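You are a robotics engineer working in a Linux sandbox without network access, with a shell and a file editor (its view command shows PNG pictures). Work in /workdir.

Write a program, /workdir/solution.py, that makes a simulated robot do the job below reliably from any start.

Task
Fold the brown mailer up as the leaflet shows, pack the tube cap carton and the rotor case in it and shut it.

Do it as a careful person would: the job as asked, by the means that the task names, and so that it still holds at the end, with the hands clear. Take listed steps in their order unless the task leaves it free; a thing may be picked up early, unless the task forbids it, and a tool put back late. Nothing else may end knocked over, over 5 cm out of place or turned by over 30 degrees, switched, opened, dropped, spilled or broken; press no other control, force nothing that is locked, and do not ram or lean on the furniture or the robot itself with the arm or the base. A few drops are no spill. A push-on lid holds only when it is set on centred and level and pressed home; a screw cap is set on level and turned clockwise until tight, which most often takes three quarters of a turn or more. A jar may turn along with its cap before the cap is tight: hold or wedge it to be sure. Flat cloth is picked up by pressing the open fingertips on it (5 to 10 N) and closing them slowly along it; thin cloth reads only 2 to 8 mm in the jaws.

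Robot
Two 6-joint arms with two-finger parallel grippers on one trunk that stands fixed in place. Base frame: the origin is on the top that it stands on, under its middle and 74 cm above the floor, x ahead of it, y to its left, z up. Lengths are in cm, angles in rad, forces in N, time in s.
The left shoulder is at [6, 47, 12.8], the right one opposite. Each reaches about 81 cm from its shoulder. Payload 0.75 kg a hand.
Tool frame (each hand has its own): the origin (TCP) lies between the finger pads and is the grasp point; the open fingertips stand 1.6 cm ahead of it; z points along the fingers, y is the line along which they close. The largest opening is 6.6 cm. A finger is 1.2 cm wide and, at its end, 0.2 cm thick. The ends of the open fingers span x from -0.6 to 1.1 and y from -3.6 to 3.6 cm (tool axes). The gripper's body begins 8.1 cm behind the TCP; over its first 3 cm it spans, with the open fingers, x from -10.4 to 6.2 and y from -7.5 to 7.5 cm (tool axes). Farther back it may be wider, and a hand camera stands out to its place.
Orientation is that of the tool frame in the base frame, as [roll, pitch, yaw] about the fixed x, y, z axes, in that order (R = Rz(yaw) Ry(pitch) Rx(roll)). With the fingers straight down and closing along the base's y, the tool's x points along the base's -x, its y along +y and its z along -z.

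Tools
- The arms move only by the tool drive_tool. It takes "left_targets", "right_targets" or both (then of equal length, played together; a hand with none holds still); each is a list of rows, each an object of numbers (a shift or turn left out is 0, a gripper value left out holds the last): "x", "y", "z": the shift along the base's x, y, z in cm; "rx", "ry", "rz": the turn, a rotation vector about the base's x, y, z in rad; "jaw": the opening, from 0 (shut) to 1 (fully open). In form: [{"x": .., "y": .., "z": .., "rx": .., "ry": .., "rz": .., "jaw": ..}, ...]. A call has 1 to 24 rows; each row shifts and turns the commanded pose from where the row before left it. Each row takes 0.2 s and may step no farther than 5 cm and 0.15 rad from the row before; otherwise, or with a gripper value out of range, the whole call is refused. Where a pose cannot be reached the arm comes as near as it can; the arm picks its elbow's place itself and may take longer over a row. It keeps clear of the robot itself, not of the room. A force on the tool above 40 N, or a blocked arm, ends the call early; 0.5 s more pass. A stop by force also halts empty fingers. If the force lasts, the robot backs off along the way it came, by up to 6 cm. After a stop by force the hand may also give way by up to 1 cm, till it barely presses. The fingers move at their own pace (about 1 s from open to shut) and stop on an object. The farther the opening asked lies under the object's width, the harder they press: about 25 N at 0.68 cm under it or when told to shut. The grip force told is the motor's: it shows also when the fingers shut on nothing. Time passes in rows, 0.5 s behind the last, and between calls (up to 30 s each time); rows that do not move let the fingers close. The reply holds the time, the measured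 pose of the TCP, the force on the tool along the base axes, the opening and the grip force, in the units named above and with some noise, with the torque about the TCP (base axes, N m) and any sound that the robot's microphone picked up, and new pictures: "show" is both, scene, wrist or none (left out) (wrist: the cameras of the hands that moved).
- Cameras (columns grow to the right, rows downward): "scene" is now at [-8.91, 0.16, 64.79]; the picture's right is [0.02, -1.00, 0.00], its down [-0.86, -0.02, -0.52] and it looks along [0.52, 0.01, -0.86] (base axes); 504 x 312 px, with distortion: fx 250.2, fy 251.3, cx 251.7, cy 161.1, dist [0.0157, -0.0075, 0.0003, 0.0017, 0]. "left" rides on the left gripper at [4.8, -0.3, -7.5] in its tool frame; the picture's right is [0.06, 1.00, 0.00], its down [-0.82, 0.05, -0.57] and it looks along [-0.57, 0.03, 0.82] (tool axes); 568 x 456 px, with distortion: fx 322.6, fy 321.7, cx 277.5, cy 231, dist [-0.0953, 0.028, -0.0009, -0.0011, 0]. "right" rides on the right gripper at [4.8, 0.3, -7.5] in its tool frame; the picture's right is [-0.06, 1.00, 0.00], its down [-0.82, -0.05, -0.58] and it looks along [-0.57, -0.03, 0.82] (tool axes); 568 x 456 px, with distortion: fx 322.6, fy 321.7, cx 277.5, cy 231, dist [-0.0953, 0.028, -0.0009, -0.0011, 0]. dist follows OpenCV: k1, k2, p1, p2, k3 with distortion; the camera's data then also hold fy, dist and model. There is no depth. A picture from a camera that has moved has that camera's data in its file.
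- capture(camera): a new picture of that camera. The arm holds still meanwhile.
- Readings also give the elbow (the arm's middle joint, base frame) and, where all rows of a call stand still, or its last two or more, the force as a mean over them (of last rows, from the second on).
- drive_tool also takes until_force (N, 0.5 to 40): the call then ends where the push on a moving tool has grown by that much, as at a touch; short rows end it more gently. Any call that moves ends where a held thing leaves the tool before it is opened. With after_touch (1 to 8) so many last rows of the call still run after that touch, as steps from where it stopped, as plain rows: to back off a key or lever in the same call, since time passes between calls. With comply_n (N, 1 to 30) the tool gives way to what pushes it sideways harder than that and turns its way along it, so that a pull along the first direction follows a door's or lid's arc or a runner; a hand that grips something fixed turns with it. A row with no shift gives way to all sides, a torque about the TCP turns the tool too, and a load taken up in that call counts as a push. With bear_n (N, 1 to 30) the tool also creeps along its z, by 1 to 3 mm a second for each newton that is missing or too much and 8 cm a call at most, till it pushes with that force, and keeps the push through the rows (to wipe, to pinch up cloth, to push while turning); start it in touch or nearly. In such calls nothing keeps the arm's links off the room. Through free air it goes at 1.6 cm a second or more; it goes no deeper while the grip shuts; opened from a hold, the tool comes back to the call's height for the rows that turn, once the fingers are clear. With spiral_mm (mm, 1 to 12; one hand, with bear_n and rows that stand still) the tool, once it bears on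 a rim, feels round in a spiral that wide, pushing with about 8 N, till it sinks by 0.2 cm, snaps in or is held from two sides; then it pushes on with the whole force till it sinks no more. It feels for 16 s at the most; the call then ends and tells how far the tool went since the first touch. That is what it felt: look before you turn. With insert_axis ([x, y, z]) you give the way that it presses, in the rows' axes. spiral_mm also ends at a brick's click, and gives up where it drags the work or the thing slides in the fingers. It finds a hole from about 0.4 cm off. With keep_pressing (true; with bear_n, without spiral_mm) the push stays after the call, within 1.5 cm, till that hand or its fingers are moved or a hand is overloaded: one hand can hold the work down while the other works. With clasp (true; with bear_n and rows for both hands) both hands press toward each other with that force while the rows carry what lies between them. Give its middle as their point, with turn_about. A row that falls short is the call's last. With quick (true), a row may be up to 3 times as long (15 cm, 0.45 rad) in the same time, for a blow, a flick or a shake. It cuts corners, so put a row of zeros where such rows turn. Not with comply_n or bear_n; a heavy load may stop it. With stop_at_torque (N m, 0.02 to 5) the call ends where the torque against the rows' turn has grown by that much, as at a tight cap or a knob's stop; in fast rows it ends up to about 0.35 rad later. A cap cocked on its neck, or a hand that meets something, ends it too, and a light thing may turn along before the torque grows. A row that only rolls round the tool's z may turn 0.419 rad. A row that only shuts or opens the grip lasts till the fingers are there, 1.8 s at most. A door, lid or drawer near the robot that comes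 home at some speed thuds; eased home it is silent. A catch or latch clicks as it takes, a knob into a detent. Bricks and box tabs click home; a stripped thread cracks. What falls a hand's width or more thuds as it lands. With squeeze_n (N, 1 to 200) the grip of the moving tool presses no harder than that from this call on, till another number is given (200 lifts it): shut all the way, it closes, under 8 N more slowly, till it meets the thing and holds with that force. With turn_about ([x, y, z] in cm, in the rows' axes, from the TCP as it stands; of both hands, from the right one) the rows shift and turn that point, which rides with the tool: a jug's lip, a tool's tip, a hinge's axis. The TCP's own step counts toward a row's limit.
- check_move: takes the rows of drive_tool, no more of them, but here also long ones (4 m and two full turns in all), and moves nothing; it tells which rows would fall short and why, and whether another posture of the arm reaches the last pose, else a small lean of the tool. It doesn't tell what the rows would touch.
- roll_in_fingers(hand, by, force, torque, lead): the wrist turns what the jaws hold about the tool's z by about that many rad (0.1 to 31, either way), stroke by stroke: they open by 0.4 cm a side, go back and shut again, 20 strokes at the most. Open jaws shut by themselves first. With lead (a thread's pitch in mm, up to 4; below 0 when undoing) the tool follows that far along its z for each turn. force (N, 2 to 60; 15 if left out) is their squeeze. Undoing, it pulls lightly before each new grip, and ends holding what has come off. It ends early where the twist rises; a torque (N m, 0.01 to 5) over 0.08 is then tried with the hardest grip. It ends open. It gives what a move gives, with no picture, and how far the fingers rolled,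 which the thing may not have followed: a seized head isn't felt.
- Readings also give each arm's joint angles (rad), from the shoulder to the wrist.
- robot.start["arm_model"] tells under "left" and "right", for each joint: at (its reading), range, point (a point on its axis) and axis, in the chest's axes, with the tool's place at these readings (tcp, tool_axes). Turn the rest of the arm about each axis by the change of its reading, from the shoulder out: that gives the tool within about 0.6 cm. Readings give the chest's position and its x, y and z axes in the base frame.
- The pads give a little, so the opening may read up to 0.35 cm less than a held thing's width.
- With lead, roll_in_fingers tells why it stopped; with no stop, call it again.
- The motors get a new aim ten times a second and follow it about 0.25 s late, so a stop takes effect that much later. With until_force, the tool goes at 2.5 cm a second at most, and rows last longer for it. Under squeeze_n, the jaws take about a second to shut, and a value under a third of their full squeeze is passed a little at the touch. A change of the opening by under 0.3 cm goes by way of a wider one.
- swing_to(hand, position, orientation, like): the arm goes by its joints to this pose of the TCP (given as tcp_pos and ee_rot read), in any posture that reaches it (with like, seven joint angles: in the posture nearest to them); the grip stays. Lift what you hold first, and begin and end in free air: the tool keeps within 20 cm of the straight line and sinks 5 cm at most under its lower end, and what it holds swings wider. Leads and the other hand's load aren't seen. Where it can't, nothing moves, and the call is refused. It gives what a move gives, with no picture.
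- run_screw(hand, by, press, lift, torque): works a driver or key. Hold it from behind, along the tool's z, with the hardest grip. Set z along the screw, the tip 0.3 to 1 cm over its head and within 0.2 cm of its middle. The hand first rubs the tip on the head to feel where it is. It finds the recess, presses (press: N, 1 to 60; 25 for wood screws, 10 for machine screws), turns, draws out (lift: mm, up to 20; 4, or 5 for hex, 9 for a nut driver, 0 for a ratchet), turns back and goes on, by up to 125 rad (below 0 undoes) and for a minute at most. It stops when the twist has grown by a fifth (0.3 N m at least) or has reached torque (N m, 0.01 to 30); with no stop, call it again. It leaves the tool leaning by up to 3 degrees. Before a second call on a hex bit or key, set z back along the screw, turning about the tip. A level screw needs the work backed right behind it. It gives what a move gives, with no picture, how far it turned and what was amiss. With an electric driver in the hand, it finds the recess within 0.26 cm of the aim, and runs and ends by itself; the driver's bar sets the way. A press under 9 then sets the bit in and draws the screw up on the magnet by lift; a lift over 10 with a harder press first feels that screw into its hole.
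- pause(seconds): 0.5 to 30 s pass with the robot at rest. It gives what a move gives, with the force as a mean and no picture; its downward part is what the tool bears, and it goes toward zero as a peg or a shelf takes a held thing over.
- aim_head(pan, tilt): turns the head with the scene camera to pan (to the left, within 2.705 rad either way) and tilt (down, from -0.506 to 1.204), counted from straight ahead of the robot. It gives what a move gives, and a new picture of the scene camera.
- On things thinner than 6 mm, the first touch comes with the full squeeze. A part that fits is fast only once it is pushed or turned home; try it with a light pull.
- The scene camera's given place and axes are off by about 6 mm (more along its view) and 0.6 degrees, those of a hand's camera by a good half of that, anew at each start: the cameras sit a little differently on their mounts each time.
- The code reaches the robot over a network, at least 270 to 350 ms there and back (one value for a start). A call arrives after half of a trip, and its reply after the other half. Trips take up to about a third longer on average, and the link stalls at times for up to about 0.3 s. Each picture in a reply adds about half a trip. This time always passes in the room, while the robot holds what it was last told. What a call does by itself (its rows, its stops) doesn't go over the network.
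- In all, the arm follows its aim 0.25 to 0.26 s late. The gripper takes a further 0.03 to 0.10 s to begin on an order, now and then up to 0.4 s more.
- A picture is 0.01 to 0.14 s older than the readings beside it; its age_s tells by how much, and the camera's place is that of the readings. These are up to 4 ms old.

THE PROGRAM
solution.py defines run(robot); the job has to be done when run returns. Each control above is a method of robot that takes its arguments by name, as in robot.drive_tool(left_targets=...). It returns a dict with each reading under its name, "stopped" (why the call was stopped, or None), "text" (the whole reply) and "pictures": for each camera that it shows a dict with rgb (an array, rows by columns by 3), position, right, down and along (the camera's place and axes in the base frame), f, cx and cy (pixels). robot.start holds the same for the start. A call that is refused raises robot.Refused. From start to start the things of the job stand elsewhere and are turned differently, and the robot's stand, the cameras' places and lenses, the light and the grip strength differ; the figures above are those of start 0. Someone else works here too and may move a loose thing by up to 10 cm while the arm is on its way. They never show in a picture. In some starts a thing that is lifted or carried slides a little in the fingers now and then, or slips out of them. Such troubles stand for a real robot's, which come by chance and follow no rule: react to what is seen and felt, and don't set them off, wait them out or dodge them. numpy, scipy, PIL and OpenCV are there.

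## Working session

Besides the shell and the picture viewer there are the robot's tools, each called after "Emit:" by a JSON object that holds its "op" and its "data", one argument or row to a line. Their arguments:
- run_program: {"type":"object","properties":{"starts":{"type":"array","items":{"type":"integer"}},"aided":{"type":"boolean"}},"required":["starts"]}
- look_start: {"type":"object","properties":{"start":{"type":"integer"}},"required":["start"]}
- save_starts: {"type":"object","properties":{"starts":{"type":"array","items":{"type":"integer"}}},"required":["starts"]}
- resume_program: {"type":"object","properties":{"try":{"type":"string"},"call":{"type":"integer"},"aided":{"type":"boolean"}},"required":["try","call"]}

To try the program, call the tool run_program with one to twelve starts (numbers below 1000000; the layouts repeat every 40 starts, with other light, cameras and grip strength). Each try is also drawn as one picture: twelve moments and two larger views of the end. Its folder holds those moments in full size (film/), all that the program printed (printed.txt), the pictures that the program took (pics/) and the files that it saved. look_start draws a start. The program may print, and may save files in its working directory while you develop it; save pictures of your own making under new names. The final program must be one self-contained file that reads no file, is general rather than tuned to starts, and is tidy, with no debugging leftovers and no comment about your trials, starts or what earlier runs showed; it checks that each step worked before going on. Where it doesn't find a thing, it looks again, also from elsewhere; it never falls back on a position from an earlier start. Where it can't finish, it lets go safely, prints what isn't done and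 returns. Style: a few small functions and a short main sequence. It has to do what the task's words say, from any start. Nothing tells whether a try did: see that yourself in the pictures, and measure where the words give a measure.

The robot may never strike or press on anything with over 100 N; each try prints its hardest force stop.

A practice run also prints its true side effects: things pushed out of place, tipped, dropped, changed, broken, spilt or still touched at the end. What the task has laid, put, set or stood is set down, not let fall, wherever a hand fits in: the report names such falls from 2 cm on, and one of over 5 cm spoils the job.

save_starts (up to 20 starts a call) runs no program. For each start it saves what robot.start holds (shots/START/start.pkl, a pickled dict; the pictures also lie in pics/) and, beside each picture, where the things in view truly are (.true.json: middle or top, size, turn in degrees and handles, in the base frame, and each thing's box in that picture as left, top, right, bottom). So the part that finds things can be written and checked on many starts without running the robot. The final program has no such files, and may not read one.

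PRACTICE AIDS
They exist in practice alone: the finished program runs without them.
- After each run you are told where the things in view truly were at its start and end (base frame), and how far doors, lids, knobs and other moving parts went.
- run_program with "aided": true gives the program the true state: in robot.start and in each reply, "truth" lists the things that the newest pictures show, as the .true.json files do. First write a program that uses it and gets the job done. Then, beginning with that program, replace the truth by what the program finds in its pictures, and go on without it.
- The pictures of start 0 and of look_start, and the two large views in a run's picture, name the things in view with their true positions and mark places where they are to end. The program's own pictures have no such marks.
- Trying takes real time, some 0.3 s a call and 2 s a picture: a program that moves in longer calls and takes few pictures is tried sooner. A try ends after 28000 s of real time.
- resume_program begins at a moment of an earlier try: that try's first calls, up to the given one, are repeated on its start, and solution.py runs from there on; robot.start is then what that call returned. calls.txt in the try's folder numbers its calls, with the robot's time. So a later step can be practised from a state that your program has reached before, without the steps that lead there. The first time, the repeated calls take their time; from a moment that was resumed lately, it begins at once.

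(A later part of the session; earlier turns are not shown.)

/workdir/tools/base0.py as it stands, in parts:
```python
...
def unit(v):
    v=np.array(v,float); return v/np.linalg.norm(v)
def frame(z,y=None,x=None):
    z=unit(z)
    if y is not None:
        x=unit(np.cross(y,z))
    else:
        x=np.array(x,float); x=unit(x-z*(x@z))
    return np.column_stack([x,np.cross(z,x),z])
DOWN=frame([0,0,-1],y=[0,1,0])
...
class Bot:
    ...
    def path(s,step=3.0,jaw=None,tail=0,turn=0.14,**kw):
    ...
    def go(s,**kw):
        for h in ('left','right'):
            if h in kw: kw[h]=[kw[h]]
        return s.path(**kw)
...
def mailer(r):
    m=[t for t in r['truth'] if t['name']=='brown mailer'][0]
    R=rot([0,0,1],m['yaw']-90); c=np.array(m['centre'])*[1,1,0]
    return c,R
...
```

View /workdir/v/a.png

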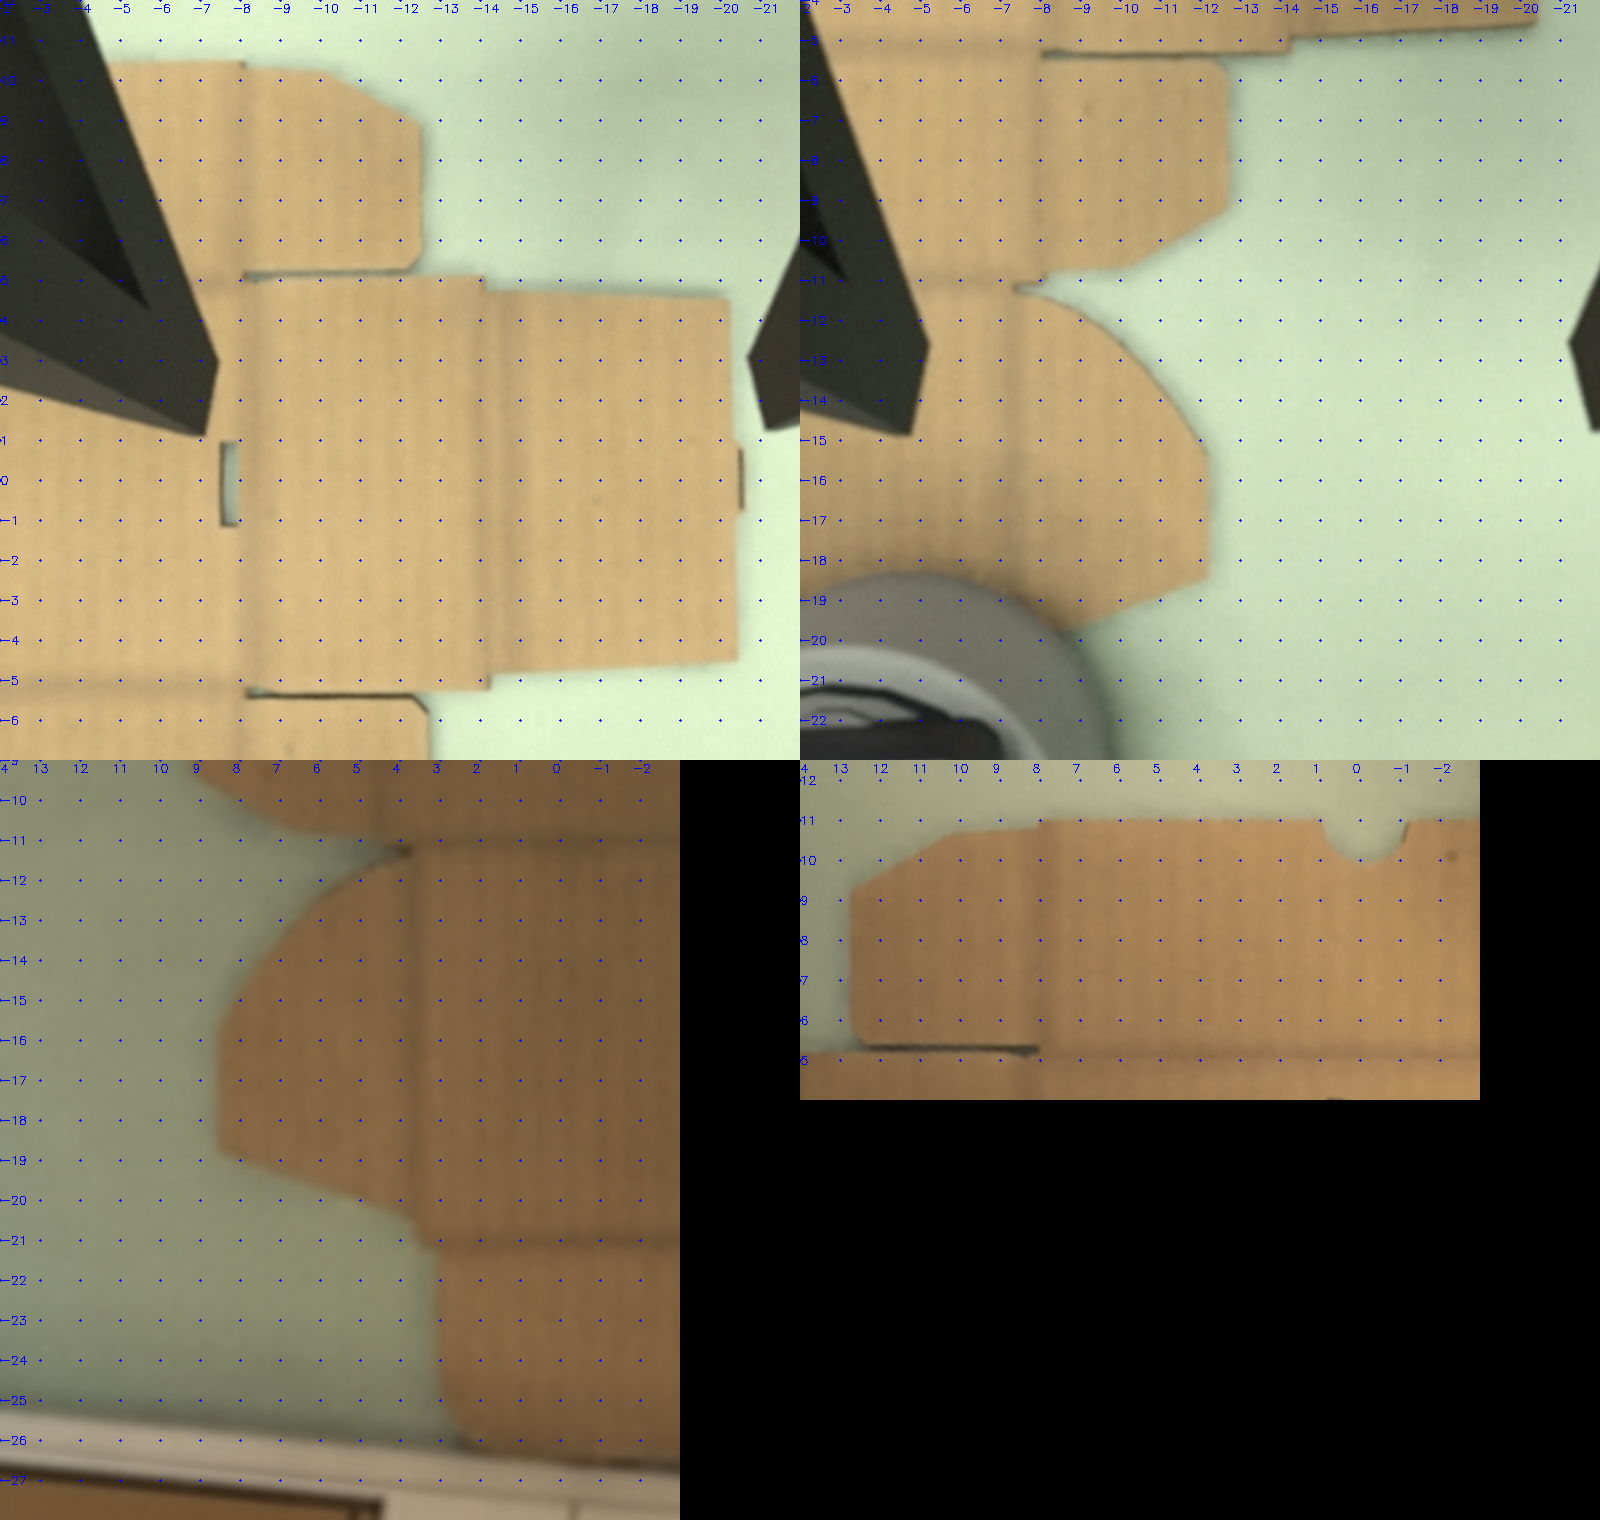

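```bash
cd /workdir; cat > tools/kin.py <<'E'
SIDE={'left':-1,'right':1}
LIMITS=np.array([[-3.05,3.05],[-1.81,1.22],[0.035,3.1],[-3.05,3.05],[-1.83,2.19],[-3.05,3.05]])
TOOL=np.array([[0,0,1],[0,1,0],[-1,0,0.]])
HAND=19.97
def rx(a): c,s=np.cos(a),np.sin(a); return np.array([[1,0,0],[0,c,-s],[0,s,c]])
def ry(a): c,s=np.cos(a),np.sin(a); return np.array([[c,0,s],[0,1,0],[-s,0,c]])
def rz(a): c,s=np.cos(a),np.sin(a); return np.array([[c,-s,0],[s,c,0],[0,0,1]])
def chain(h,q):
    s=SIDE[h]; S=np.array([6,-47*s,12.8])
    A=rz(s*q[0]); B=A@ry(q[1]); E=S+B@[6,0,30]; C=B@ry(q[2]-np.pi/2); W=E+C@[30,0,0]
    D=C@rx(s*q[3]); F=D@ry(q[4]); G=F@rx(s*q[5]); P=W+F@[HAND,0,0]
    return P,G@TOOL,np.array([S,S,E,W,W,W]),np.array([[0,0,s],A[:,1],A[:,1],s*C[:,0],D[:,1],s*F[:,0]])
def fk(h,q): return chain(h,q)[:2]
def jac(h,q,p=None):
    P,R,pts,ax=chain(h,q)
    return np.vstack([np.cross(ax,(P if p is None else p)-pts).T,ax.T])
def iks(h,p,R):
    s=SIDE[h]; w=np.array(p)-HAND*R[:,2]-[6,-47*s,12.8]
    r=np.hypot(w[0],w[1]); d=np.linalg.norm(w); L=np.hypot(6,30)
    if d>L+30-0.3: return []
    el=np.arctan2(w[2],r); a=np.arccos((L*L+d*d-900)/(2*L*d)); b=np.arccos((900+d*d-L*L)/(60*d))
    q2=np.pi/2-el-a-np.arctan2(6,30); q3=np.pi/2-q2-(el-b); az=np.arctan2(w[1],w[0])
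    M=(rz(az)@ry(q2+q3-np.pi/2)).T@R@TOOL.T
    out=[]
    for k in (1,-1):
        q5=k*np.arccos(np.clip(M[0,0],-1,1))
        q=np.array([s*az,q2,q3,s*np.arctan2(k*M[1,0],-k*M[2,0]),q5,s*np.arctan2(k*M[0,1],k*M[0,2])])
        if np.all(q>=LIMITS[:,0]) and np.all(q<=LIMITS[:,1]): out.append(q)
    return out
def ik(h,p,R,near):
    c=iks(h,p,R)
    return min(c,key=lambda q:np.abs(q-near).sum()) if c else None
def joints(r,h): return np.delete(np.array(r[h+'_joint angles'],float),2)
E
cat tools/base0.py tools/kin.py - > solution.py <<'E'
def run(robot):
    b=Bot(robot)
    c,M=mailer(robot.start)
    rng=np.random.default_rng(1)
    data=[]
    def jmove(h,q,**kw):
        q0=ik(h,*b.cmd[h],joints(b.last,h))
        n=max(1,int(np.ceil(np.abs(q-q0).max()/0.07)))
        r=b.path(**{h:[fk(h,q0+(q-q0)*k/n) for k in range(1,n+1)]},**kw)
        data.append((h,b.cmd[h],r)); return r
    b.go(left=([25,35,22],DOWN)); b.go(right=([25,-35,22],DOWN))
    for h in ('right','left'):
        s=SIDE[h]; home=joints(b.last,h)
        n=0
        while n<16:
            el=np.radians(rng.uniform(40,90)); az=s*np.radians(rng.uniform(30,130))
            z=np.array([np.cos(el)*np.cos(az),np.cos(el)*np.sin(az),-np.sin(el)])
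            R=frame(z,x=[-np.cos(az),-np.sin(az),-0.01])@rz(rng.uniform(-1.7,1.7))
            p=c+[rng.uniform(-4,10),-s*rng.uniform(-4,14),rng.uniform(7,13)]
            cam=p+R@[4.8,0,-7.5]; al=R@[-.57,0,.82]; al2=R@unit([-.3,0,.95])
            hit=cam-al2*cam[2]/al2[2]
            if al2[2]>-0.5 or np.linalg.norm(hit-c)>9: continue
            q=iks(h,p,R)
            if not q or q[0][4]<0.3 or abs(q[0][3])>1.4 or (p-20*z)[0]<14: continue
            n+=1
            jmove(h,q[0],tail=2,show='wrist')
            if n%4==0:
                for k in range(4): jmove(h,q[0]+rng.normal(0,0.03,6)*[1,1,1,2,2,2],tail=2)
        jmove(h,home)
    pickle.dump((robot.start,data),open('data.pkl','wb'))
E
python3 - <<'E'
import pickle,numpy as np
from scipy.spatial.transform import Rotation as Rot
exec(open('/workdir/tools/kin.py').read())
for i in (0,5,9):
  d=pickle.load(open(f'/workdir/shots/{i}/start.pkl','rb'))
  for h in SIDE:
    q=joints(d,h);p,R=fk(h,q);R0=Rot.from_euler('xyz',d[h+'_ee_rot']).as_matrix()
    print(np.round(p-d[h+'_tcp_pos'],2),np.round(Rot.from_matrix(R@R0.T).as_rotvec(),3),np.round(ik(h,d[h+'_tcp_pos'],R0,q)-q,3))
E
```

```text
[-0.02 -0.03  0.05] [-0.001  0.    -0.   ] [-0.001  0.     0.002 -0.001 -0.001 -0.   ]
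[-0.01 -0.02 -0.03] [-0.     0.001  0.003] [ 0.     0.001 -0.002 -0.     0.001  0.003]
[-0.   -0.04 -0.  ] [-0.     0.001 -0.001] [-0.001 -0.001  0.001 -0.001 -0.     0.   ]
[ 0.03  0.04 -0.04] [0.001 0.002 0.001] [ 0.001 -0.003  0.003 -0.002 -0.001  0.001]
[ 0.04 -0.02 -0.09] [0.002 0.002 0.001] [ 0.001 -0.006  0.007 -0.    -0.004 -0.   ]
[ 0.02  0.06 -0.05] [-0.     0.001  0.002] [-0.    -0.002  0.001 -0.001  0.     0.002]
```

Emit:
{"op": "run_program", "data": {
  "starts": [37,10],
  "aided": true
}}

```text
start 37: the program ran to its end; ended at 246 s after 80 calls; force stops 0; side effects: none; picture: runs/009_start37/film.png
truly, at the start (base frame, cm): brown mailer middle [22.7, 2.4, 0.2], turned 95.0 degrees; tube cap carton middle [18.8, 30.3, 0.9], turned 23.0 degrees; brown mailer inside top [22.3, 2.3, 0.3], turned 95.0 degrees; rotor case middle [18.2, -29.6, 0.9], turned 30.0 degrees; brown mailer left wall top middle [24.0, -12.2, 0.2], turned to -0.0 degrees (shut 90.0, open 0.0); brown mailer left outer wall middle [23.7, -8.9, 0.2], turned to -0.0 degrees (shut 90.0, open 0.0); brown mailer left inner wall middle [24.3, -15.3, 0.2], turned to -0.0 degrees (shut 90.0, open 0.0); brown mailer left front ear middle [31.6, -7.1, 0.2], turned to -0.0 degrees (shut 90.0, open 0.0); brown mailer left back ear middle [15.7, -8.6, 0.2], turned to 0.0 degrees (shut 90.0, open 0.0); brown mailer front wall middle [30.7, 3.1, 0.2], turned to 0.0 degrees (shut 90.0, open 0.0); brown mailer right front ear middle [29.7, 13.3, 0.2], turned to -0.0 degrees (shut 90.0, open 0.0); brown mailer back wall middle [14.6, 1.6, 0.2], turned to -0.0 degrees (shut 90.0, open 0.0); brown mailer right outer wall middle [21.7, 13.6, 0.2], turned to -0.0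 degrees (shut 90.0, open 0.0); brown mailer right wall top middle [21.4, 16.9, 0.2], turned to -0.0 degrees (shut 90.0, open 0.0); brown mailer right inner wall middle [21.1, 20.1, 0.2], turned to -0.0 degrees (shut 90.0, open 0.0); brown mailer left lid wing middle [7.6, -8.4, 0.2], turned to 0.0 degrees (shut 90.0, open 0.0)
truly, at the end (base frame, cm): brown mailer middle [22.7, 2.4, 0.2], turned 95.0 degrees; tube cap carton middle [18.8, 30.3, 0.9], turned 23.0 degrees; brown mailer inside top [22.3, 2.3, 0.3], turned 95.0 degrees; rotor case middle [18.2, -29.6, 0.9], turned 30.0 degrees; brown mailer right inner wall middle [21.1, 20.1, 0.2], turned to -0.0 degrees (shut 90.0, open 0.0); brown mailer right wall top middle [21.4, 16.9, 0.2], turned to -0.0 degrees (shut 90.0, open 0.0); brown mailer left inner wall middle [24.3, -15.3, 0.2], turned to -0.0 degrees (shut 90.0, open 0.0); brown mailer right outer wall middle [21.7, 13.6, 0.2], turned to -0.0 degrees (shut 90.0, open 0.0); brown mailer right front ear middle [29.7, 13.3, 0.2], turned to -0.0 degrees (shut 90.0, open 0.0); brown mailer left wall top middle [24.0, -12.2, 0.2], turned to -0.0 degrees (shut 90.0, open 0.0); brown mailer right back ear middle [13.8, 11.8, 0.2], turned to 0.0 degrees (shut 90.0, open 0.0); brown mailer left outer wall middle [23.7, -8.9, 0.2], turned to -0.0 degrees (shut 90.0, open 0.0); brown mailer left back ear middle [15.7, -8.6, 0.2], turned to 0.0 degrees (shut 90.0, open 0.0); brown mailer left front ear middle [31.6, -7.1, 0.2], turned to -0.0 degrees (shut 90.0, open 0.0); brown mailer right lid wing middle [5.8, 10.2, 0.2], turned to 0.0 degrees (shut 90.0, open 0.0); brown mailer left lid wing middle [7.6, -8.4, 0.2], turned to 0.0 degrees (shut 90.0, open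 0.0)
truly, parts that move: brown mailer left wall top turns from 90 (shut) to 0 (open) degrees: -0 at the start, -0 to -0 on the way, -0 at the end; brown mailer left outer wall turns from 90 (shut) to 0 (open) degrees: -0 at the start, -0 to -0 on the way, -0 at the end; brown mailer left inner wall turns from 90 (shut) to 0 (open) degrees: -0 at the start, -0 to -0 on the way, -0 at the end; brown mailer left front ear turns from 90 (shut) to 0 (open) degrees: -0 at the start, -0 to -0 on the way, -0 at the end; brown mailer left back ear turns from 90 (shut) to 0 (open) degrees: 0 at the start, 0 to 0 on the way, 0 at the end; brown mailer front wall turns from 90 (shut) to 0 (open) degrees: 0 at the start, 0 to 0 on the way, 0 at the end; brown mailer right front ear turns from 90 (shut) to 0 (open) degrees: -0 at the start, -0 to -0 on the way, -0 at the end; brown mailer back wall turns from 90 (shut) to 0 (open) degrees: -0 at the start, -0 to -0 on the way, -0 at the end

start 10: the program ran to its end; ended at 282 s after 85 calls; force stops 0; side effects: none; picture: runs/009_start10/film.png
truly, at the start (base frame, cm): brown mailer middle [18.0, -0.1, 0.2], turned 111.0 degrees; tube cap carton middle [20.0, 29.5, 0.9], turned -12.0 degrees; brown mailer inside top [17.6, -0.3, 0.3], turned 111.0 degrees; rotor case middle [5.2, -26.1, 0.9], turned -104.0 degrees; brown mailer left front ear middle [29.1, -6.9, 0.2], turned to -0.0 degrees (shut 90.0, open 0.0); brown mailer right front ear middle [21.7, 12.3, 0.2], turned to -0.0 degrees (shut 90.0, open 0.0); brown mailer left wall top middle [23.2, -13.8, 0.2], turned to -0.0 degrees (shut 90.0, open 0.0); brown mailer left outer wall middle [22.0, -10.7, 0.2], turned to -0.0 degrees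 (shut 90.0, open 0.0); brown mailer left inner wall middle [24.3, -16.7, 0.2], turned to -0.0 degrees (shut 90.0, open 0.0); brown mailer front wall middle [25.5, 2.8, 0.2], turned to 0.0 degrees (shut 90.0, open 0.0); brown mailer right outer wall middle [13.9, 10.4, 0.2], turned to -0.0 degrees (shut 90.0, open 0.0); brown mailer left back ear middle [14.2, -12.5, 0.2], turned to 0.0 degrees (shut 90.0, open 0.0); brown mailer right wall top middle [12.8, 13.5, 0.2], turned to -0.0 degrees (shut 90.0, open 0.0); brown mailer right inner wall middle [11.6, 16.5, 0.2], turned to -0.0 degrees (shut 90.0, open 0.0); brown mailer back wall middle [10.4, -3.0, 0.2], turned to -0.0 degrees (shut 90.0, open 0.0); brown mailer right back ear middle [6.9, 6.6, 0.2], turned to 0.0 degrees (shut 90.0, open 0.0)
truly, at the end (base frame, cm): brown mailer middle [18.0, -0.1, 0.2], turned 111.0 degrees; tube cap carton middle [20.0, 29.5, 0.9], turned -12.0 degrees; brown mailer inside top [17.6, -0.3, 0.3], turned 111.0 degrees; rotor case middle [5.2, -26.1, 0.9], turned -104.0 degrees; brown mailer left inner wall middle [24.3, -16.7, 0.2], turned to -0.0 degrees (shut 90.0, open 0.0); brown mailer left wall top middle [23.2, -13.8, 0.2], turned to -0.0 degrees (shut 90.0, open 0.0); brown mailer right inner wall middle [11.6, 16.5, 0.2], turned to -0.0 degrees (shut 90.0, open 0.0); brown mailer right front ear middle [21.7, 12.3, 0.2], turned to -0.0 degrees (shut 90.0, open 0.0); brown mailer left outer wall middle [22.0, -10.7, 0.2], turned to -0.0 degrees (shut 90.0, open 0.0); brown mailer right wall top middle [12.8, 13.5, 0.2], turned to -0.0 degrees (shut 90.0, open 0.0); brown mailer left back ear middle [14.2, -12.5, 0.2], turned to 0.0 degrees (shut 90.0, open 0.0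); brown mailer right outer wall middle [13.9, 10.4, 0.2], turned to -0.0 degrees (shut 90.0, open 0.0); brown mailer left lid wing middle [6.3, -14.6, 0.2], turned to 0.0 degrees (shut 90.0, open 0.0); brown mailer left front ear middle [29.1, -6.9, 0.2], turned to -0.0 degrees (shut 90.0, open 0.0); brown mailer front wall middle [25.5, 2.8, 0.2], turned to 0.0 degrees (shut 90.0, open 0.0); brown mailer right back ear middle [6.9, 6.6, 0.2], turned to 0.0 degrees (shut 90.0, open 0.0)
truly, parts that move: brown mailer left front ear turns from 90 (shut) to 0 (open) degrees: -0 at the start, -0 to -0 on the way, -0 at the end; brown mailer right front ear turns from 90 (shut) to 0 (open) degrees: -0 at the start, -0 to -0 on the way, -0 at the end; brown mailer left wall top turns from 90 (shut) to 0 (open) degrees: -0 at the start, -0 to -0 on the way, -0 at the end; brown mailer left outer wall turns from 90 (shut) to 0 (open) degrees: -0 at the start, -0 to -0 on the way, -0 at the end; brown mailer left inner wall turns from 90 (shut) to 0 (open) degrees: -0 at the start, -0 to -0 on the way, -0 at the end; brown mailer front wall turns from 90 (shut) to 0 (open) degrees: 0 at the start, 0 to 0 on the way, 0 at the end; brown mailer right outer wall turns from 90 (shut) to 0 (open) degrees: -0 at the start, -0 to -0 on the way, -0 at the end; brown mailer left back ear turns from 90 (shut) to 0 (open) degrees: 0 at the start, 0 to 0 on the way, 0 at the end
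```

```bash
cd /workdir; cut -c1-230 runs/009_start10/log.txt | grep -v TRUTH | awk 'length>100' | head -8; cat > tools/ident.py <<'E'
import pickle,numpy as np
from scipy.spatial.transform import Rotation as Rot
np.set_printoptions(precision=3,suppress=True,linewidth=200)
exec(open('/workdir/tools/kin.py').read())
for run in ('009_start37','009_start10'):
  st,data=pickle.load(open(f'/workdir/runs/{run}/data.pkl','rb'))
  for h in SIDE:
    E=[];T=[];D=[];prev=None
    for hh,cmd,r in data:
        if hh!=h: continue
        p=np.array(r[h+'_tcp_pos']);R=Rot.from_euler('xyz',r[h+'_ee_rot']).as_matrix()
        q=ik(h,p,R,joints(r,h));qc=ik(h,*cmd,q)
        J=jac(h,q);J[:3]/=100
        tau=-J.T@np.r_[r[h+'_contact_force'],r[h+'_ft_torque']]
        if prev is not None: E.append(qc-q);T.append(tau);D.append(qc-prev)
        prev=q
    E,T,D=map(np.array,(E,T,D))
    print(run,h)
    for j in range(6):
        k,c=np.polyfit(E[:,j],T[:,j],1); big=abs(D[:,j])>0.04
        A=np.c_[np.sign(D[big,j]),np.ones(big.sum())];x=np.linalg.lstsq(A,E[big,j],rcond=None)[0]
        print(f' j{j} kp {k:.1f} off {c:.2f} res {np.std(T[:,j]-k*E[:,j]):.2f} | dead {x[0]:.4f} bias {x[1]:.4f} res {np.std(E[big,j]-A@x):.4f}')
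E
python3 tools/ident.py
```

```text
009_start37 left
 j0 kp 1.6 off 0.08 res 0.33 | dead 0.0016 bias 0.0077 res 0.0033
 j1 kp 22.6 off -0.18 res 0.47 | dead 0.0101 bias -0.0033 res 0.0067
 j2 kp 49.5 off -0.22 res 1.17 | dead 0.0070 bias 0.0015 res 0.0098
 j3 kp 0.7 off 0.05 res 0.18 | dead 0.0072 bias -0.0169 res 0.0103
 j4 kp -5.2 off -0.12 res 0.79 | dead 0.0048 bias -0.0213 res 0.0130
 j5 kp -0.5 off 0.01 res 0.03 | dead 0.0024 bias 0.0135 res 0.0147
009_start37 right
 j0 kp 4.1 off -0.01 res 0.34 | dead 0.0012 bias 0.0059 res 0.0039
 j1 kp 7.7 off -0.09 res 0.70 | dead 0.0118 bias -0.0170 res 0.0153
 j2 kp 17.0 off -0.02 res 1.57 | dead 0.0085 bias 0.0172 res 0.0220
 j3 kp -0.9 off -0.03 res 0.13 | dead 0.0087 bias -0.0077 res 0.0129
 j4 kp 2.2 off 0.30 res 1.19 | dead 0.0077 bias -0.0238 res 0.0187
 j5 kp 0.0 off -0.00 res 0.03 | dead 0.0054 bias 0.0046 res 0.0126
009_start10 left
 j0 kp -7.6 off 0.08 res 0.31 | dead 0.0015 bias 0.0045 res 0.0046
 j1 kp 8.5 off -0.13 res 0.60 | dead 0.0104 bias -0.0043 res 0.0113
 j2 kp 48.9 off -0.20 res 1.05 | dead 0.0142 bias 0.0014 res 0.0136
 j3 kp -0.6 off 0.01 res 0.14 | dead 0.0056 bias -0.0075 res 0.0195
 j4 kp -14.1 off -0.28 res 0.79 | dead 0.0113 bias -0.0203 res 0.0190
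 j5 kp 0.2 off 0.01 res 0.04 | dead 0.0087 bias 0.0051 res 0.0179
009_start10 right
 j0 kp 5.2 off 0.11 res 0.38 | dead 0.0023 bias 0.0053 res 0.0039
 j1 kp 1.9 off -0.28 res 0.54 | dead 0.0068 bias -0.0007 res 0.0081
 j2 kp 76.8 off -0.16 res 1.58 | dead 0.0064 bias 0.0019 res 0.0102
 j3 kp 0.5 off -0.01 res 0.15 | dead 0.0067 bias -0.0123 res 0.0161
 j4 kp 4.9 off 0.10 res 1.08 | dead 0.0044 bias -0.0202 res 0.0129
 j5 kp -0.4 off 0.00 res 0.03 | dead 0.0047 bias 0.0057 res 0.0180
```

```bash
cd /workdir; cut -c1-200 runs/009_start37/log.txt | grep -v TRUTH | head -36; cat runs/009_start37/calls.txt | head -12
```

```text
2 l to [25. 35. 22.] err [ 0.04 -0.13  0.47] [-0. -0.  0.] F [2.5, -1.3, 2.1] w 6.59 
5 r to [ 25. -35.  22.] err [0.35 0.25 0.44] [ 0.  0. -0.] F [3.8, 2.7, 2.9] w 6.59 
16 r to [31.98  0.79  9.54] err [-0.08 -0.45 -0.15] [-3.  1.  0.] F [-5.1, -7.1, -0.6] w 6.59 
27 r to [19.09 -7.16 10.23] err [ 0.07 -0.01 -0.55] [-1.  1.  0.] F [2.9, 6.1, -1.1] w 6.59 
35 r to [25.05  3.99  9.42] err [-0.27 -0.45 -0.27] [-1.  1.  1.] F [-3.7, -5.2, -0.2] w 6.59 
40 r to [22.58  3.51 12.82] err [ 0.02 -0.29 -0.13] [-0.  2.  0.] F [-3.5, -9.2, -1.6] w 6.59 
42 r to [22.61  1.59 10.58] err [-0.14 -0.19 -0.02] [-0.  1.  0.] F [-3.0, -7.3, -1.2] w 6.59 
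44 r to [21.62  4.67 15.18] err [-0.07 -0.37 -1.82] [-3.  2.  0.] F [0.4, 1.9, -2.6] w 6.59 
45 r to [23.87  3.55 13.8 ] err [ 0.07 -0.02 -0.6 ] [-1.  2.  0.] F [1.3, 6.2, 1.0] w 6.59 
47 r to [23.11  3.75 11.09] err [ 0.05 -0.27 -0.19] [-0.  1.  0.] F [1.4, 3.6, 1.3] w 6.59 
50 r to [19.04 -5.72 12.51] err [-0.04 -0.22 -0.58] [-1.  1.  0.] F [2.1, 7.4, 0.3] w 6.59 
54 r to [22.14 -7.43  8.27] err [-0.11 -0.1   0.45] [0. 1. 0.] F [0.5, 0.4, 2.1] w 6.59 
63 r to [21.   -0.35  8.9 ] err [-0.04 -0.44  0.01] [-0. -1. -0.] F [-2.1, -7.0, -1.4] w 6.59 
70 r to [18.78  1.68  9.53] err [ 0.13 -0.16 -0.97] [-1.  1.  0.] F [2.4, 5.7, -0.5] w 6.59 
71 r to [23.38  0.01  9.9 ] err [-0.09 -0.18 -1.2 ] [-1.  2.  0.] F [0.8, 4.4, -2.5] w 6.59 
73 r to [16.13  1.16  8.82] err [-0.02 -0.09 -0.81] [-1.  1.  0.] F [1.2, 6.6, -0.6] w 6.59 
75 r to [21.6   0.61  7.08] err [-0.12 -0.43 -0.02] [-0.  1.  0.] F [-1.7, -5.3, 0.2] w 6.59 
76 r to [18.21  1.33  9.47] err [-0.09 -0.41 -1.52] [-2.  1.  0.] F [0.0, 1.5, -3.8] w 6.59 
79 r to [23.81 -1.67  9.21] err [-0.16 -0.18 -0.89] [-1.  2.  0.] F [3.9, 7.3, -0.2] w 6.59 
85 r to [25.54  2.57  7.8 ] err [-0.07 -0.43 -0.19] [-2.  1. -0.] F [-1.7, -4.0, 0.4] w 6.59 
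87 r to [29.46 -3.06  7.89] err [ 0.11 -0.13 -0.91] [-2.  2.  1.] F [5.0, 6.3, -1.4] w 6.59 
92 r to [30.56  4.16 11.4 ] err [-0.06 -0.15 -0.23] [-1.  2. -0.] F [-6.3, -11.6, -2.5] w 6.59 
94 r to [32.71  1.92 10.64] err [-0.06  0.01 -0.29] [-1.  2. -0.] F [2.0, 4.1, 1.8] w 6.59 
95 r to [31.15  3.64 10.09] err [-0.05 -0.19 -0.33] [-1.  2. -0.] F [-0.2, -2.3, 0.7] w 6.59 
97 r to [30.12  4.21  7.87] err [ 0.02 -0.03 -0.02] [-0.  1. -0.] F [1.8, 3.4, 2.4] w 6.59 
98 r to [31.71  2.4  11.39] err [-0.06 -0.04 -1.76] [-2.  2. -0.] F [2.3, 3.5, -2.2] w 6.59 
106 r to [24.96 -0.29  9.86] err [-0.19 -0.16 -0.9 ] [-3.  1.  1.] F [3.3, 7.7, -0.9] w 6.59 
116 r to [22.73 -7.69  8.51] err [ 0.02 -0.07 -0.56] [-1.  2. -0.] F [2.9, 5.0, -2.6] w 6.59 
123 r to [24.1   6.04  7.49] err [-0.19 -0.48 -0.24] [-2.  1.  0.] F [-2.7, -5.6, 0.6] w 6.59 
125 r to [20.28 -1.99  7.55] err [ 0.04 -0.06 -0.75] [-2.  1. -0.] F [3.1, 8.1, -3.0] w 6.59 
127 r to [19.53 -1.51  9.6 ] err [ 0.08 -0.07 -0.79] [-3.  1. -0.] F [3.5, 7.7, -1.1] w 6.59 
128 r to [19.59 -1.2   8.53] err [-0.09 -0.14  0.15] [-2.  1.  0.] F [-0.5, -0.9, 0.6] w 6.59 
130 r to [19.88 -3.65  7.87] err [-0.11  0.09  0.22] [-1.  1.  0.] F [1.5, 2.1, 0.1] w 6.59 
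132 r to [18.06 -1.35  8.23] err [-0.15 -0.44  0.02] [-2.  1.  0.] F [-2.6, -5.9, -0.4] w 6.59 
140 r to [ 25.37 -34.74  22.5 ] err [0.11 0.24 0.45] [ 1. -0.  0.] F [3.7, 2.1, 2.1] w 6.59 
147 l to [19.48  5.34 10.36] err [-0.1   0.55  0.1 ] [2. 2. 0.] F [-1.5, 5.7, -0.3] w 6.59 
1 2.3 s drive_tool
2 4.9 s drive_tool
3 10.6 s drive_tool
4 16.2 s drive_tool
5 22.1 s drive_tool
6 26.6 s drive_tool
7 32.4 s drive_tool
8 34.8 s drive_tool
9 40.4 s drive_tool
10 42.2 s drive_tool
11 43.8 s drive_tool
12 45.4 s drive_tool
```

```bash
cd /workdir; cat > tools/ident.py <<'E'
import pickle,numpy as np
from scipy.spatial.transform import Rotation as Rot
np.set_printoptions(precision=3,suppress=True,linewidth=200)
exec(open('/workdir/tools/kin.py').read())
DOWN=np.diag([-1,1,-1.])
for run,h in (('009_start37','right'),('009_start10','left')):
    st,data=pickle.load(open(f'/workdir/runs/{run}/data.pkl','rb'))
    R0=Rot.from_euler('xyz',st[h+'_ee_rot']).as_matrix(); fix=R0.T@DOWN
    off=HAND*(DOWN[:,2]-R0[:,2])
    prev=None;print(run,h,off)
    for hh,cmd,r in data[:] :
        if hh!=h: continue
        p=np.array(r[h+'_tcp_pos']);R=Rot.from_euler('xyz',r[h+'_ee_rot']).as_matrix()
        q=ik(h,p,R,joints(r,h));qc=ik(h,cmd[0]+off,cmd[1]@fix,q)
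        J=jac(h,q);J[:3]/=100
        tau=-J.T@np.r_[r[h+'_contact_force'],r[h+'_ft_torque']]
        if prev is not None: print(' '.join(f'{a*1000:5.0f}/{b*1000:3.0f}/{c:5.2f}|' for a,b,c in zip(qc-prev,qc-q,tau)),q[1:5].round(1))
        prev=qc
E
python3 tools/ident.py | sed -n '1,22p;34,52p'
```

```text
009_start37 right [ 0.179  0.232 -0.002]
  318/  2/ 0.34|  -446/-13/-0.24|   637/  2/ 1.79|  -410/ -6/ 0.14|  -253/-14/ 1.31|  2742/  9/ 0.01| [0.2 1.8 0.  1. ]
 -190/ -1/-0.83|   292/ 11/-0.22|  -312/-21/-1.72|   565/  6/ 0.20|  -136/-13/-1.07| -1987/ -3/ 0.03| [0.5 1.5 0.6 0.9]
  183/  4/-0.25|   173/  8/-0.70|  -525/-19/-2.36|  -544/ -9/-0.10|   637/ -8/-1.81|  1405/ 10/ 0.03| [0.6 1.  0.  1.5]
   -3/ -0/-0.25|    63/  8/-0.66|   -34/-17/-1.88|   -24/ -8/-0.13|   123/ -7/-1.39|    41/  7/ 0.01| [0.7 0.9 0.  1.7]
   23/  0/-0.07|   -77/-23/-1.56|   -18/-18/-0.57|    35/ -4/ 0.06|  -114/-17/ 0.21|  -114/  3/-0.02| [0.7 0.9 0.  1.5]
  -40/  2/-0.45|    12/-11/ 0.67|    23/  1/ 1.70|   -16/ -7/-0.26|    -3/-15/ 1.41|    76/  6/-0.01| [0.7 0.9 0.  1.5]
    5/  1/ 0.07|    19/  7/ 0.64|    57/-19/ 1.12|    25/ -1/ 0.05|   -56/ -6/ 0.65|    41/  9/ 0.01| [0.7 1.  0.1 1.5]
   33/  2/-0.08|  -431/ -9/ 0.04|   651/ -6/ 2.14|   -41/ -8/-0.14|  -286/-17/ 1.38|   664/ 10/-0.03| [0.2 1.6 0.  1.2]
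 -140/ -2/ 0.14|    38/ 14/ 0.86|   101/ -4/ 0.74|   147/  0/ 0.02|  -122/-18/ 0.10|  -774/  2/-0.01| [0.3 1.7 0.2 1.1]
  181/ -1/ 0.02|   168/ 16/-0.81|  -287/-25/-2.39|  -268/  0/-0.13|    82/ -3/-1.32|  2288/ -0/ 0.04| [ 0.4  1.5 -0.1  1.2]
   62/  4/ 0.45|   -35/-17/-0.12|    51/ -0/ 1.49|   -34/-11/ 0.24|  -134/-15/ 1.02| -1579/ 12/-0.00| [ 0.4  1.5 -0.1  1. ]
  -67/  2/-0.38|    -4/-20/-0.92|    -0/ -2/ 0.63|   -85/-17/-0.19|    21/-16/ 0.94|   -39/ 11/-0.05| [ 0.4  1.5 -0.2  1.1]
   93/ -2/-0.10|     0/-15/-0.05|    21/  0/ 1.74|   159/ -3/ 0.06|     3/-15/ 1.23|   -14/  8/ 0.02| [ 0.4  1.5 -0.1  1.1]
  -71/  2/ 0.07|    56/ 11/-0.34|   -24/-15/-1.74|  -115/-14/-0.19|   -14/-16/-1.20|    42/ 15/-0.04| [ 0.4  1.5 -0.2  1. ]
   70/  0/-0.24|   -52/-23/-1.66|     4/ -9/-0.61|    -1/-10/-0.05|    20/-16/ 0.33|   -51/  8/ 0.05| [ 0.4  1.5 -0.2  1.1]
 -310/ -1/ 0.43|   -38/-14/ 0.13|    94/ -4/ 2.29|   544/  0/-0.14|   -50/-17/ 1.46|  -479/  1/ 0.00| [0.4 1.6 0.4 1. ]
   93/  0/-0.04|   149/  4/-0.16|  -221/ -7/-1.25|  -275/  3/-0.03|    26/-26/-0.97| -1393/ -3/-0.04| [0.5 1.4 0.1 1. ]
 -228/  0/ 0.65|  -102/-22/-0.32|   207/ 11/ 1.92|   358/ 18/-0.02|   -55/-26/ 1.43|  -169/-11/ 0.03| [0.4 1.6 0.4 1. ]
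  176/  1/-0.38|   452/  6/-1.47|  -979/-19/-2.80|  -421/ -6/-0.17|   699/ -7/-2.48|  1068/  3/ 0.01| [0.9 0.6 0.  1.7]
  -27/  0/-0.06|   -11/ -8/ 1.18|    48/  5/ 1.38|   -71/ -5/-0.04|    12/-19/ 0.95|  -130/  3/-0.05| [ 0.9  0.6 -0.   1.7]
   27/  2/ 0.48|    38/  1/ 0.13|   -55/-13/-0.37|    33/ -6/ 0.23|     2/-13/-0.64|   171/  5/ 0.00| [ 0.9  0.6 -0.   1.7]
009_start10 left [ 0.198 -0.273 -0.003]
 -146/ -5/-0.58|   265/ 16/-0.13|  -293/-29/-1.57|   660/  6/ 0.24|    -7/ -8/-1.19| -2909/ -1/ 0.03| [0.5 1.5 0.6 1. ]
   96/  1/-0.74|   -29/-10/-1.56|   -75/-27/-1.31|  -422/ -3/-0.21|   142/ -2/-0.26|  2119/  8/-0.03| [0.5 1.4 0.1 1.2]
   44/ -5/ 0.23|  -545/  9/-0.15|   937/ -7/ 1.46|   390/ 34/-0.04|  -725/-17/ 0.75| -1074/-38/ 0.04| [-0.1  2.3  0.5  0.4]
   24/ -4/ 0.16|   -32/ 10/-0.28|    18/ -5/ 1.31|   -33/ 23/-0.13|    39/-18/ 0.83|    64/-24/-0.04| [-0.1  2.3  0.5  0.5]
  -46/ -8/-0.58|    31/ 26/-0.13|   -17/-17/-1.52|    98/ 37/ 0.10|     5/-16/-0.73|  -130/-35/ 0.04| [-0.1  2.3  0.6  0.5]
   35/  1/ 0.26|    23/ 28/ 0.85|    63/ -6/ 1.06|  -161/ 17/-0.05|   -78/-24/ 0.26|   141/-20/-0.01| [-0.1  2.4  0.4  0.4]
  -53/ -6/-0.01|   -57/ 13/-1.23|   -47/-23/-1.13|   166/ 38/ 0.20|    -7/-20/-0.33|   -50/-33/ 0.06| [-0.1  2.3  0.6  0.4]
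   92/ -2/-0.24|   149/ 22/-0.26|  -300/-23/-1.47|  -280/ 14/ 0.02|   167/-11/-0.74|  1096/-13/-0.02| [0.  2.  0.3 0.6]
 -290/  0/-0.34|    37/ 17/ 0.17|    -9/-16/-0.67|   331/  4/ 0.18|   416/-12/-0.45| -1604/ -2/ 0.07| [0.1 2.  0.6 1. ]
  282/ -2/ 0.12|   195/ 19/-0.47|  -336/-27/-1.60|  -765/ -2/-0.13|   -46/ -9/-0.98|  2331/  9/-0.05| [ 0.3  1.7 -0.1  0.9]
  132/ -1/ 0.03|   261/ 16/-0.70|  -418/-26/-2.28|   111/  2/ 0.05|   375/ -5/-1.41|  -834/  2/ 0.00| [ 0.5  1.3 -0.   1.3]
  -68/  1/-0.18|    23/  9/-0.01|   -35/-19/-0.67|   -20/ -3/-0.07|   -72/-11/-0.60|    63/  7/-0.02| [ 0.6  1.2 -0.   1.2]
   93/ -5/ 0.23|   -45/-22/ 0.36|    63/ -3/ 2.48|    27/  3/ 0.11|    63/ -7/ 1.94|   -60/ -4/ 0.00| [0.5 1.3 0.  1.3]
  -32/ -2/-0.07|    40/ 15/ 0.01|   -19/-25/-1.18|   -29/ -1/-0.09|    70/ -2/-0.86|   -39/ -1/-0.01| [ 0.5  1.3 -0.   1.4]
   15/ -0/ 0.45|    -6/  8/ 0.55|    35/ -5/ 0.43|   -11/ -5/ 0.16|    44/ -3/ 0.14|    48/  8/ 0.00| [ 0.6  1.3 -0.   1.4]
 -503/ -4/ 0.64|  -477/ -7/-0.57|   695/  2/ 1.29|   750/ 22/-0.17|  -642/-20/ 0.93| -3107/-24/-0.06| [0.1 2.  0.7 0.8]
  299/  1/ 0.35|    68/ 18/ 1.16|    18/-10/ 1.26|    63/ 13/-0.07|  -216/-11/ 0.30|  2166/-10/ 0.06| [0.1 2.  0.8 0.6]
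   18/  1/ 0.15|    21/ 14/-0.45|  -211/-20/-1.94|  -719/ -7/ 0.08|   206/-10/-0.96|   301/  8/ 0.00| [0.2 1.8 0.1 0.8]
```

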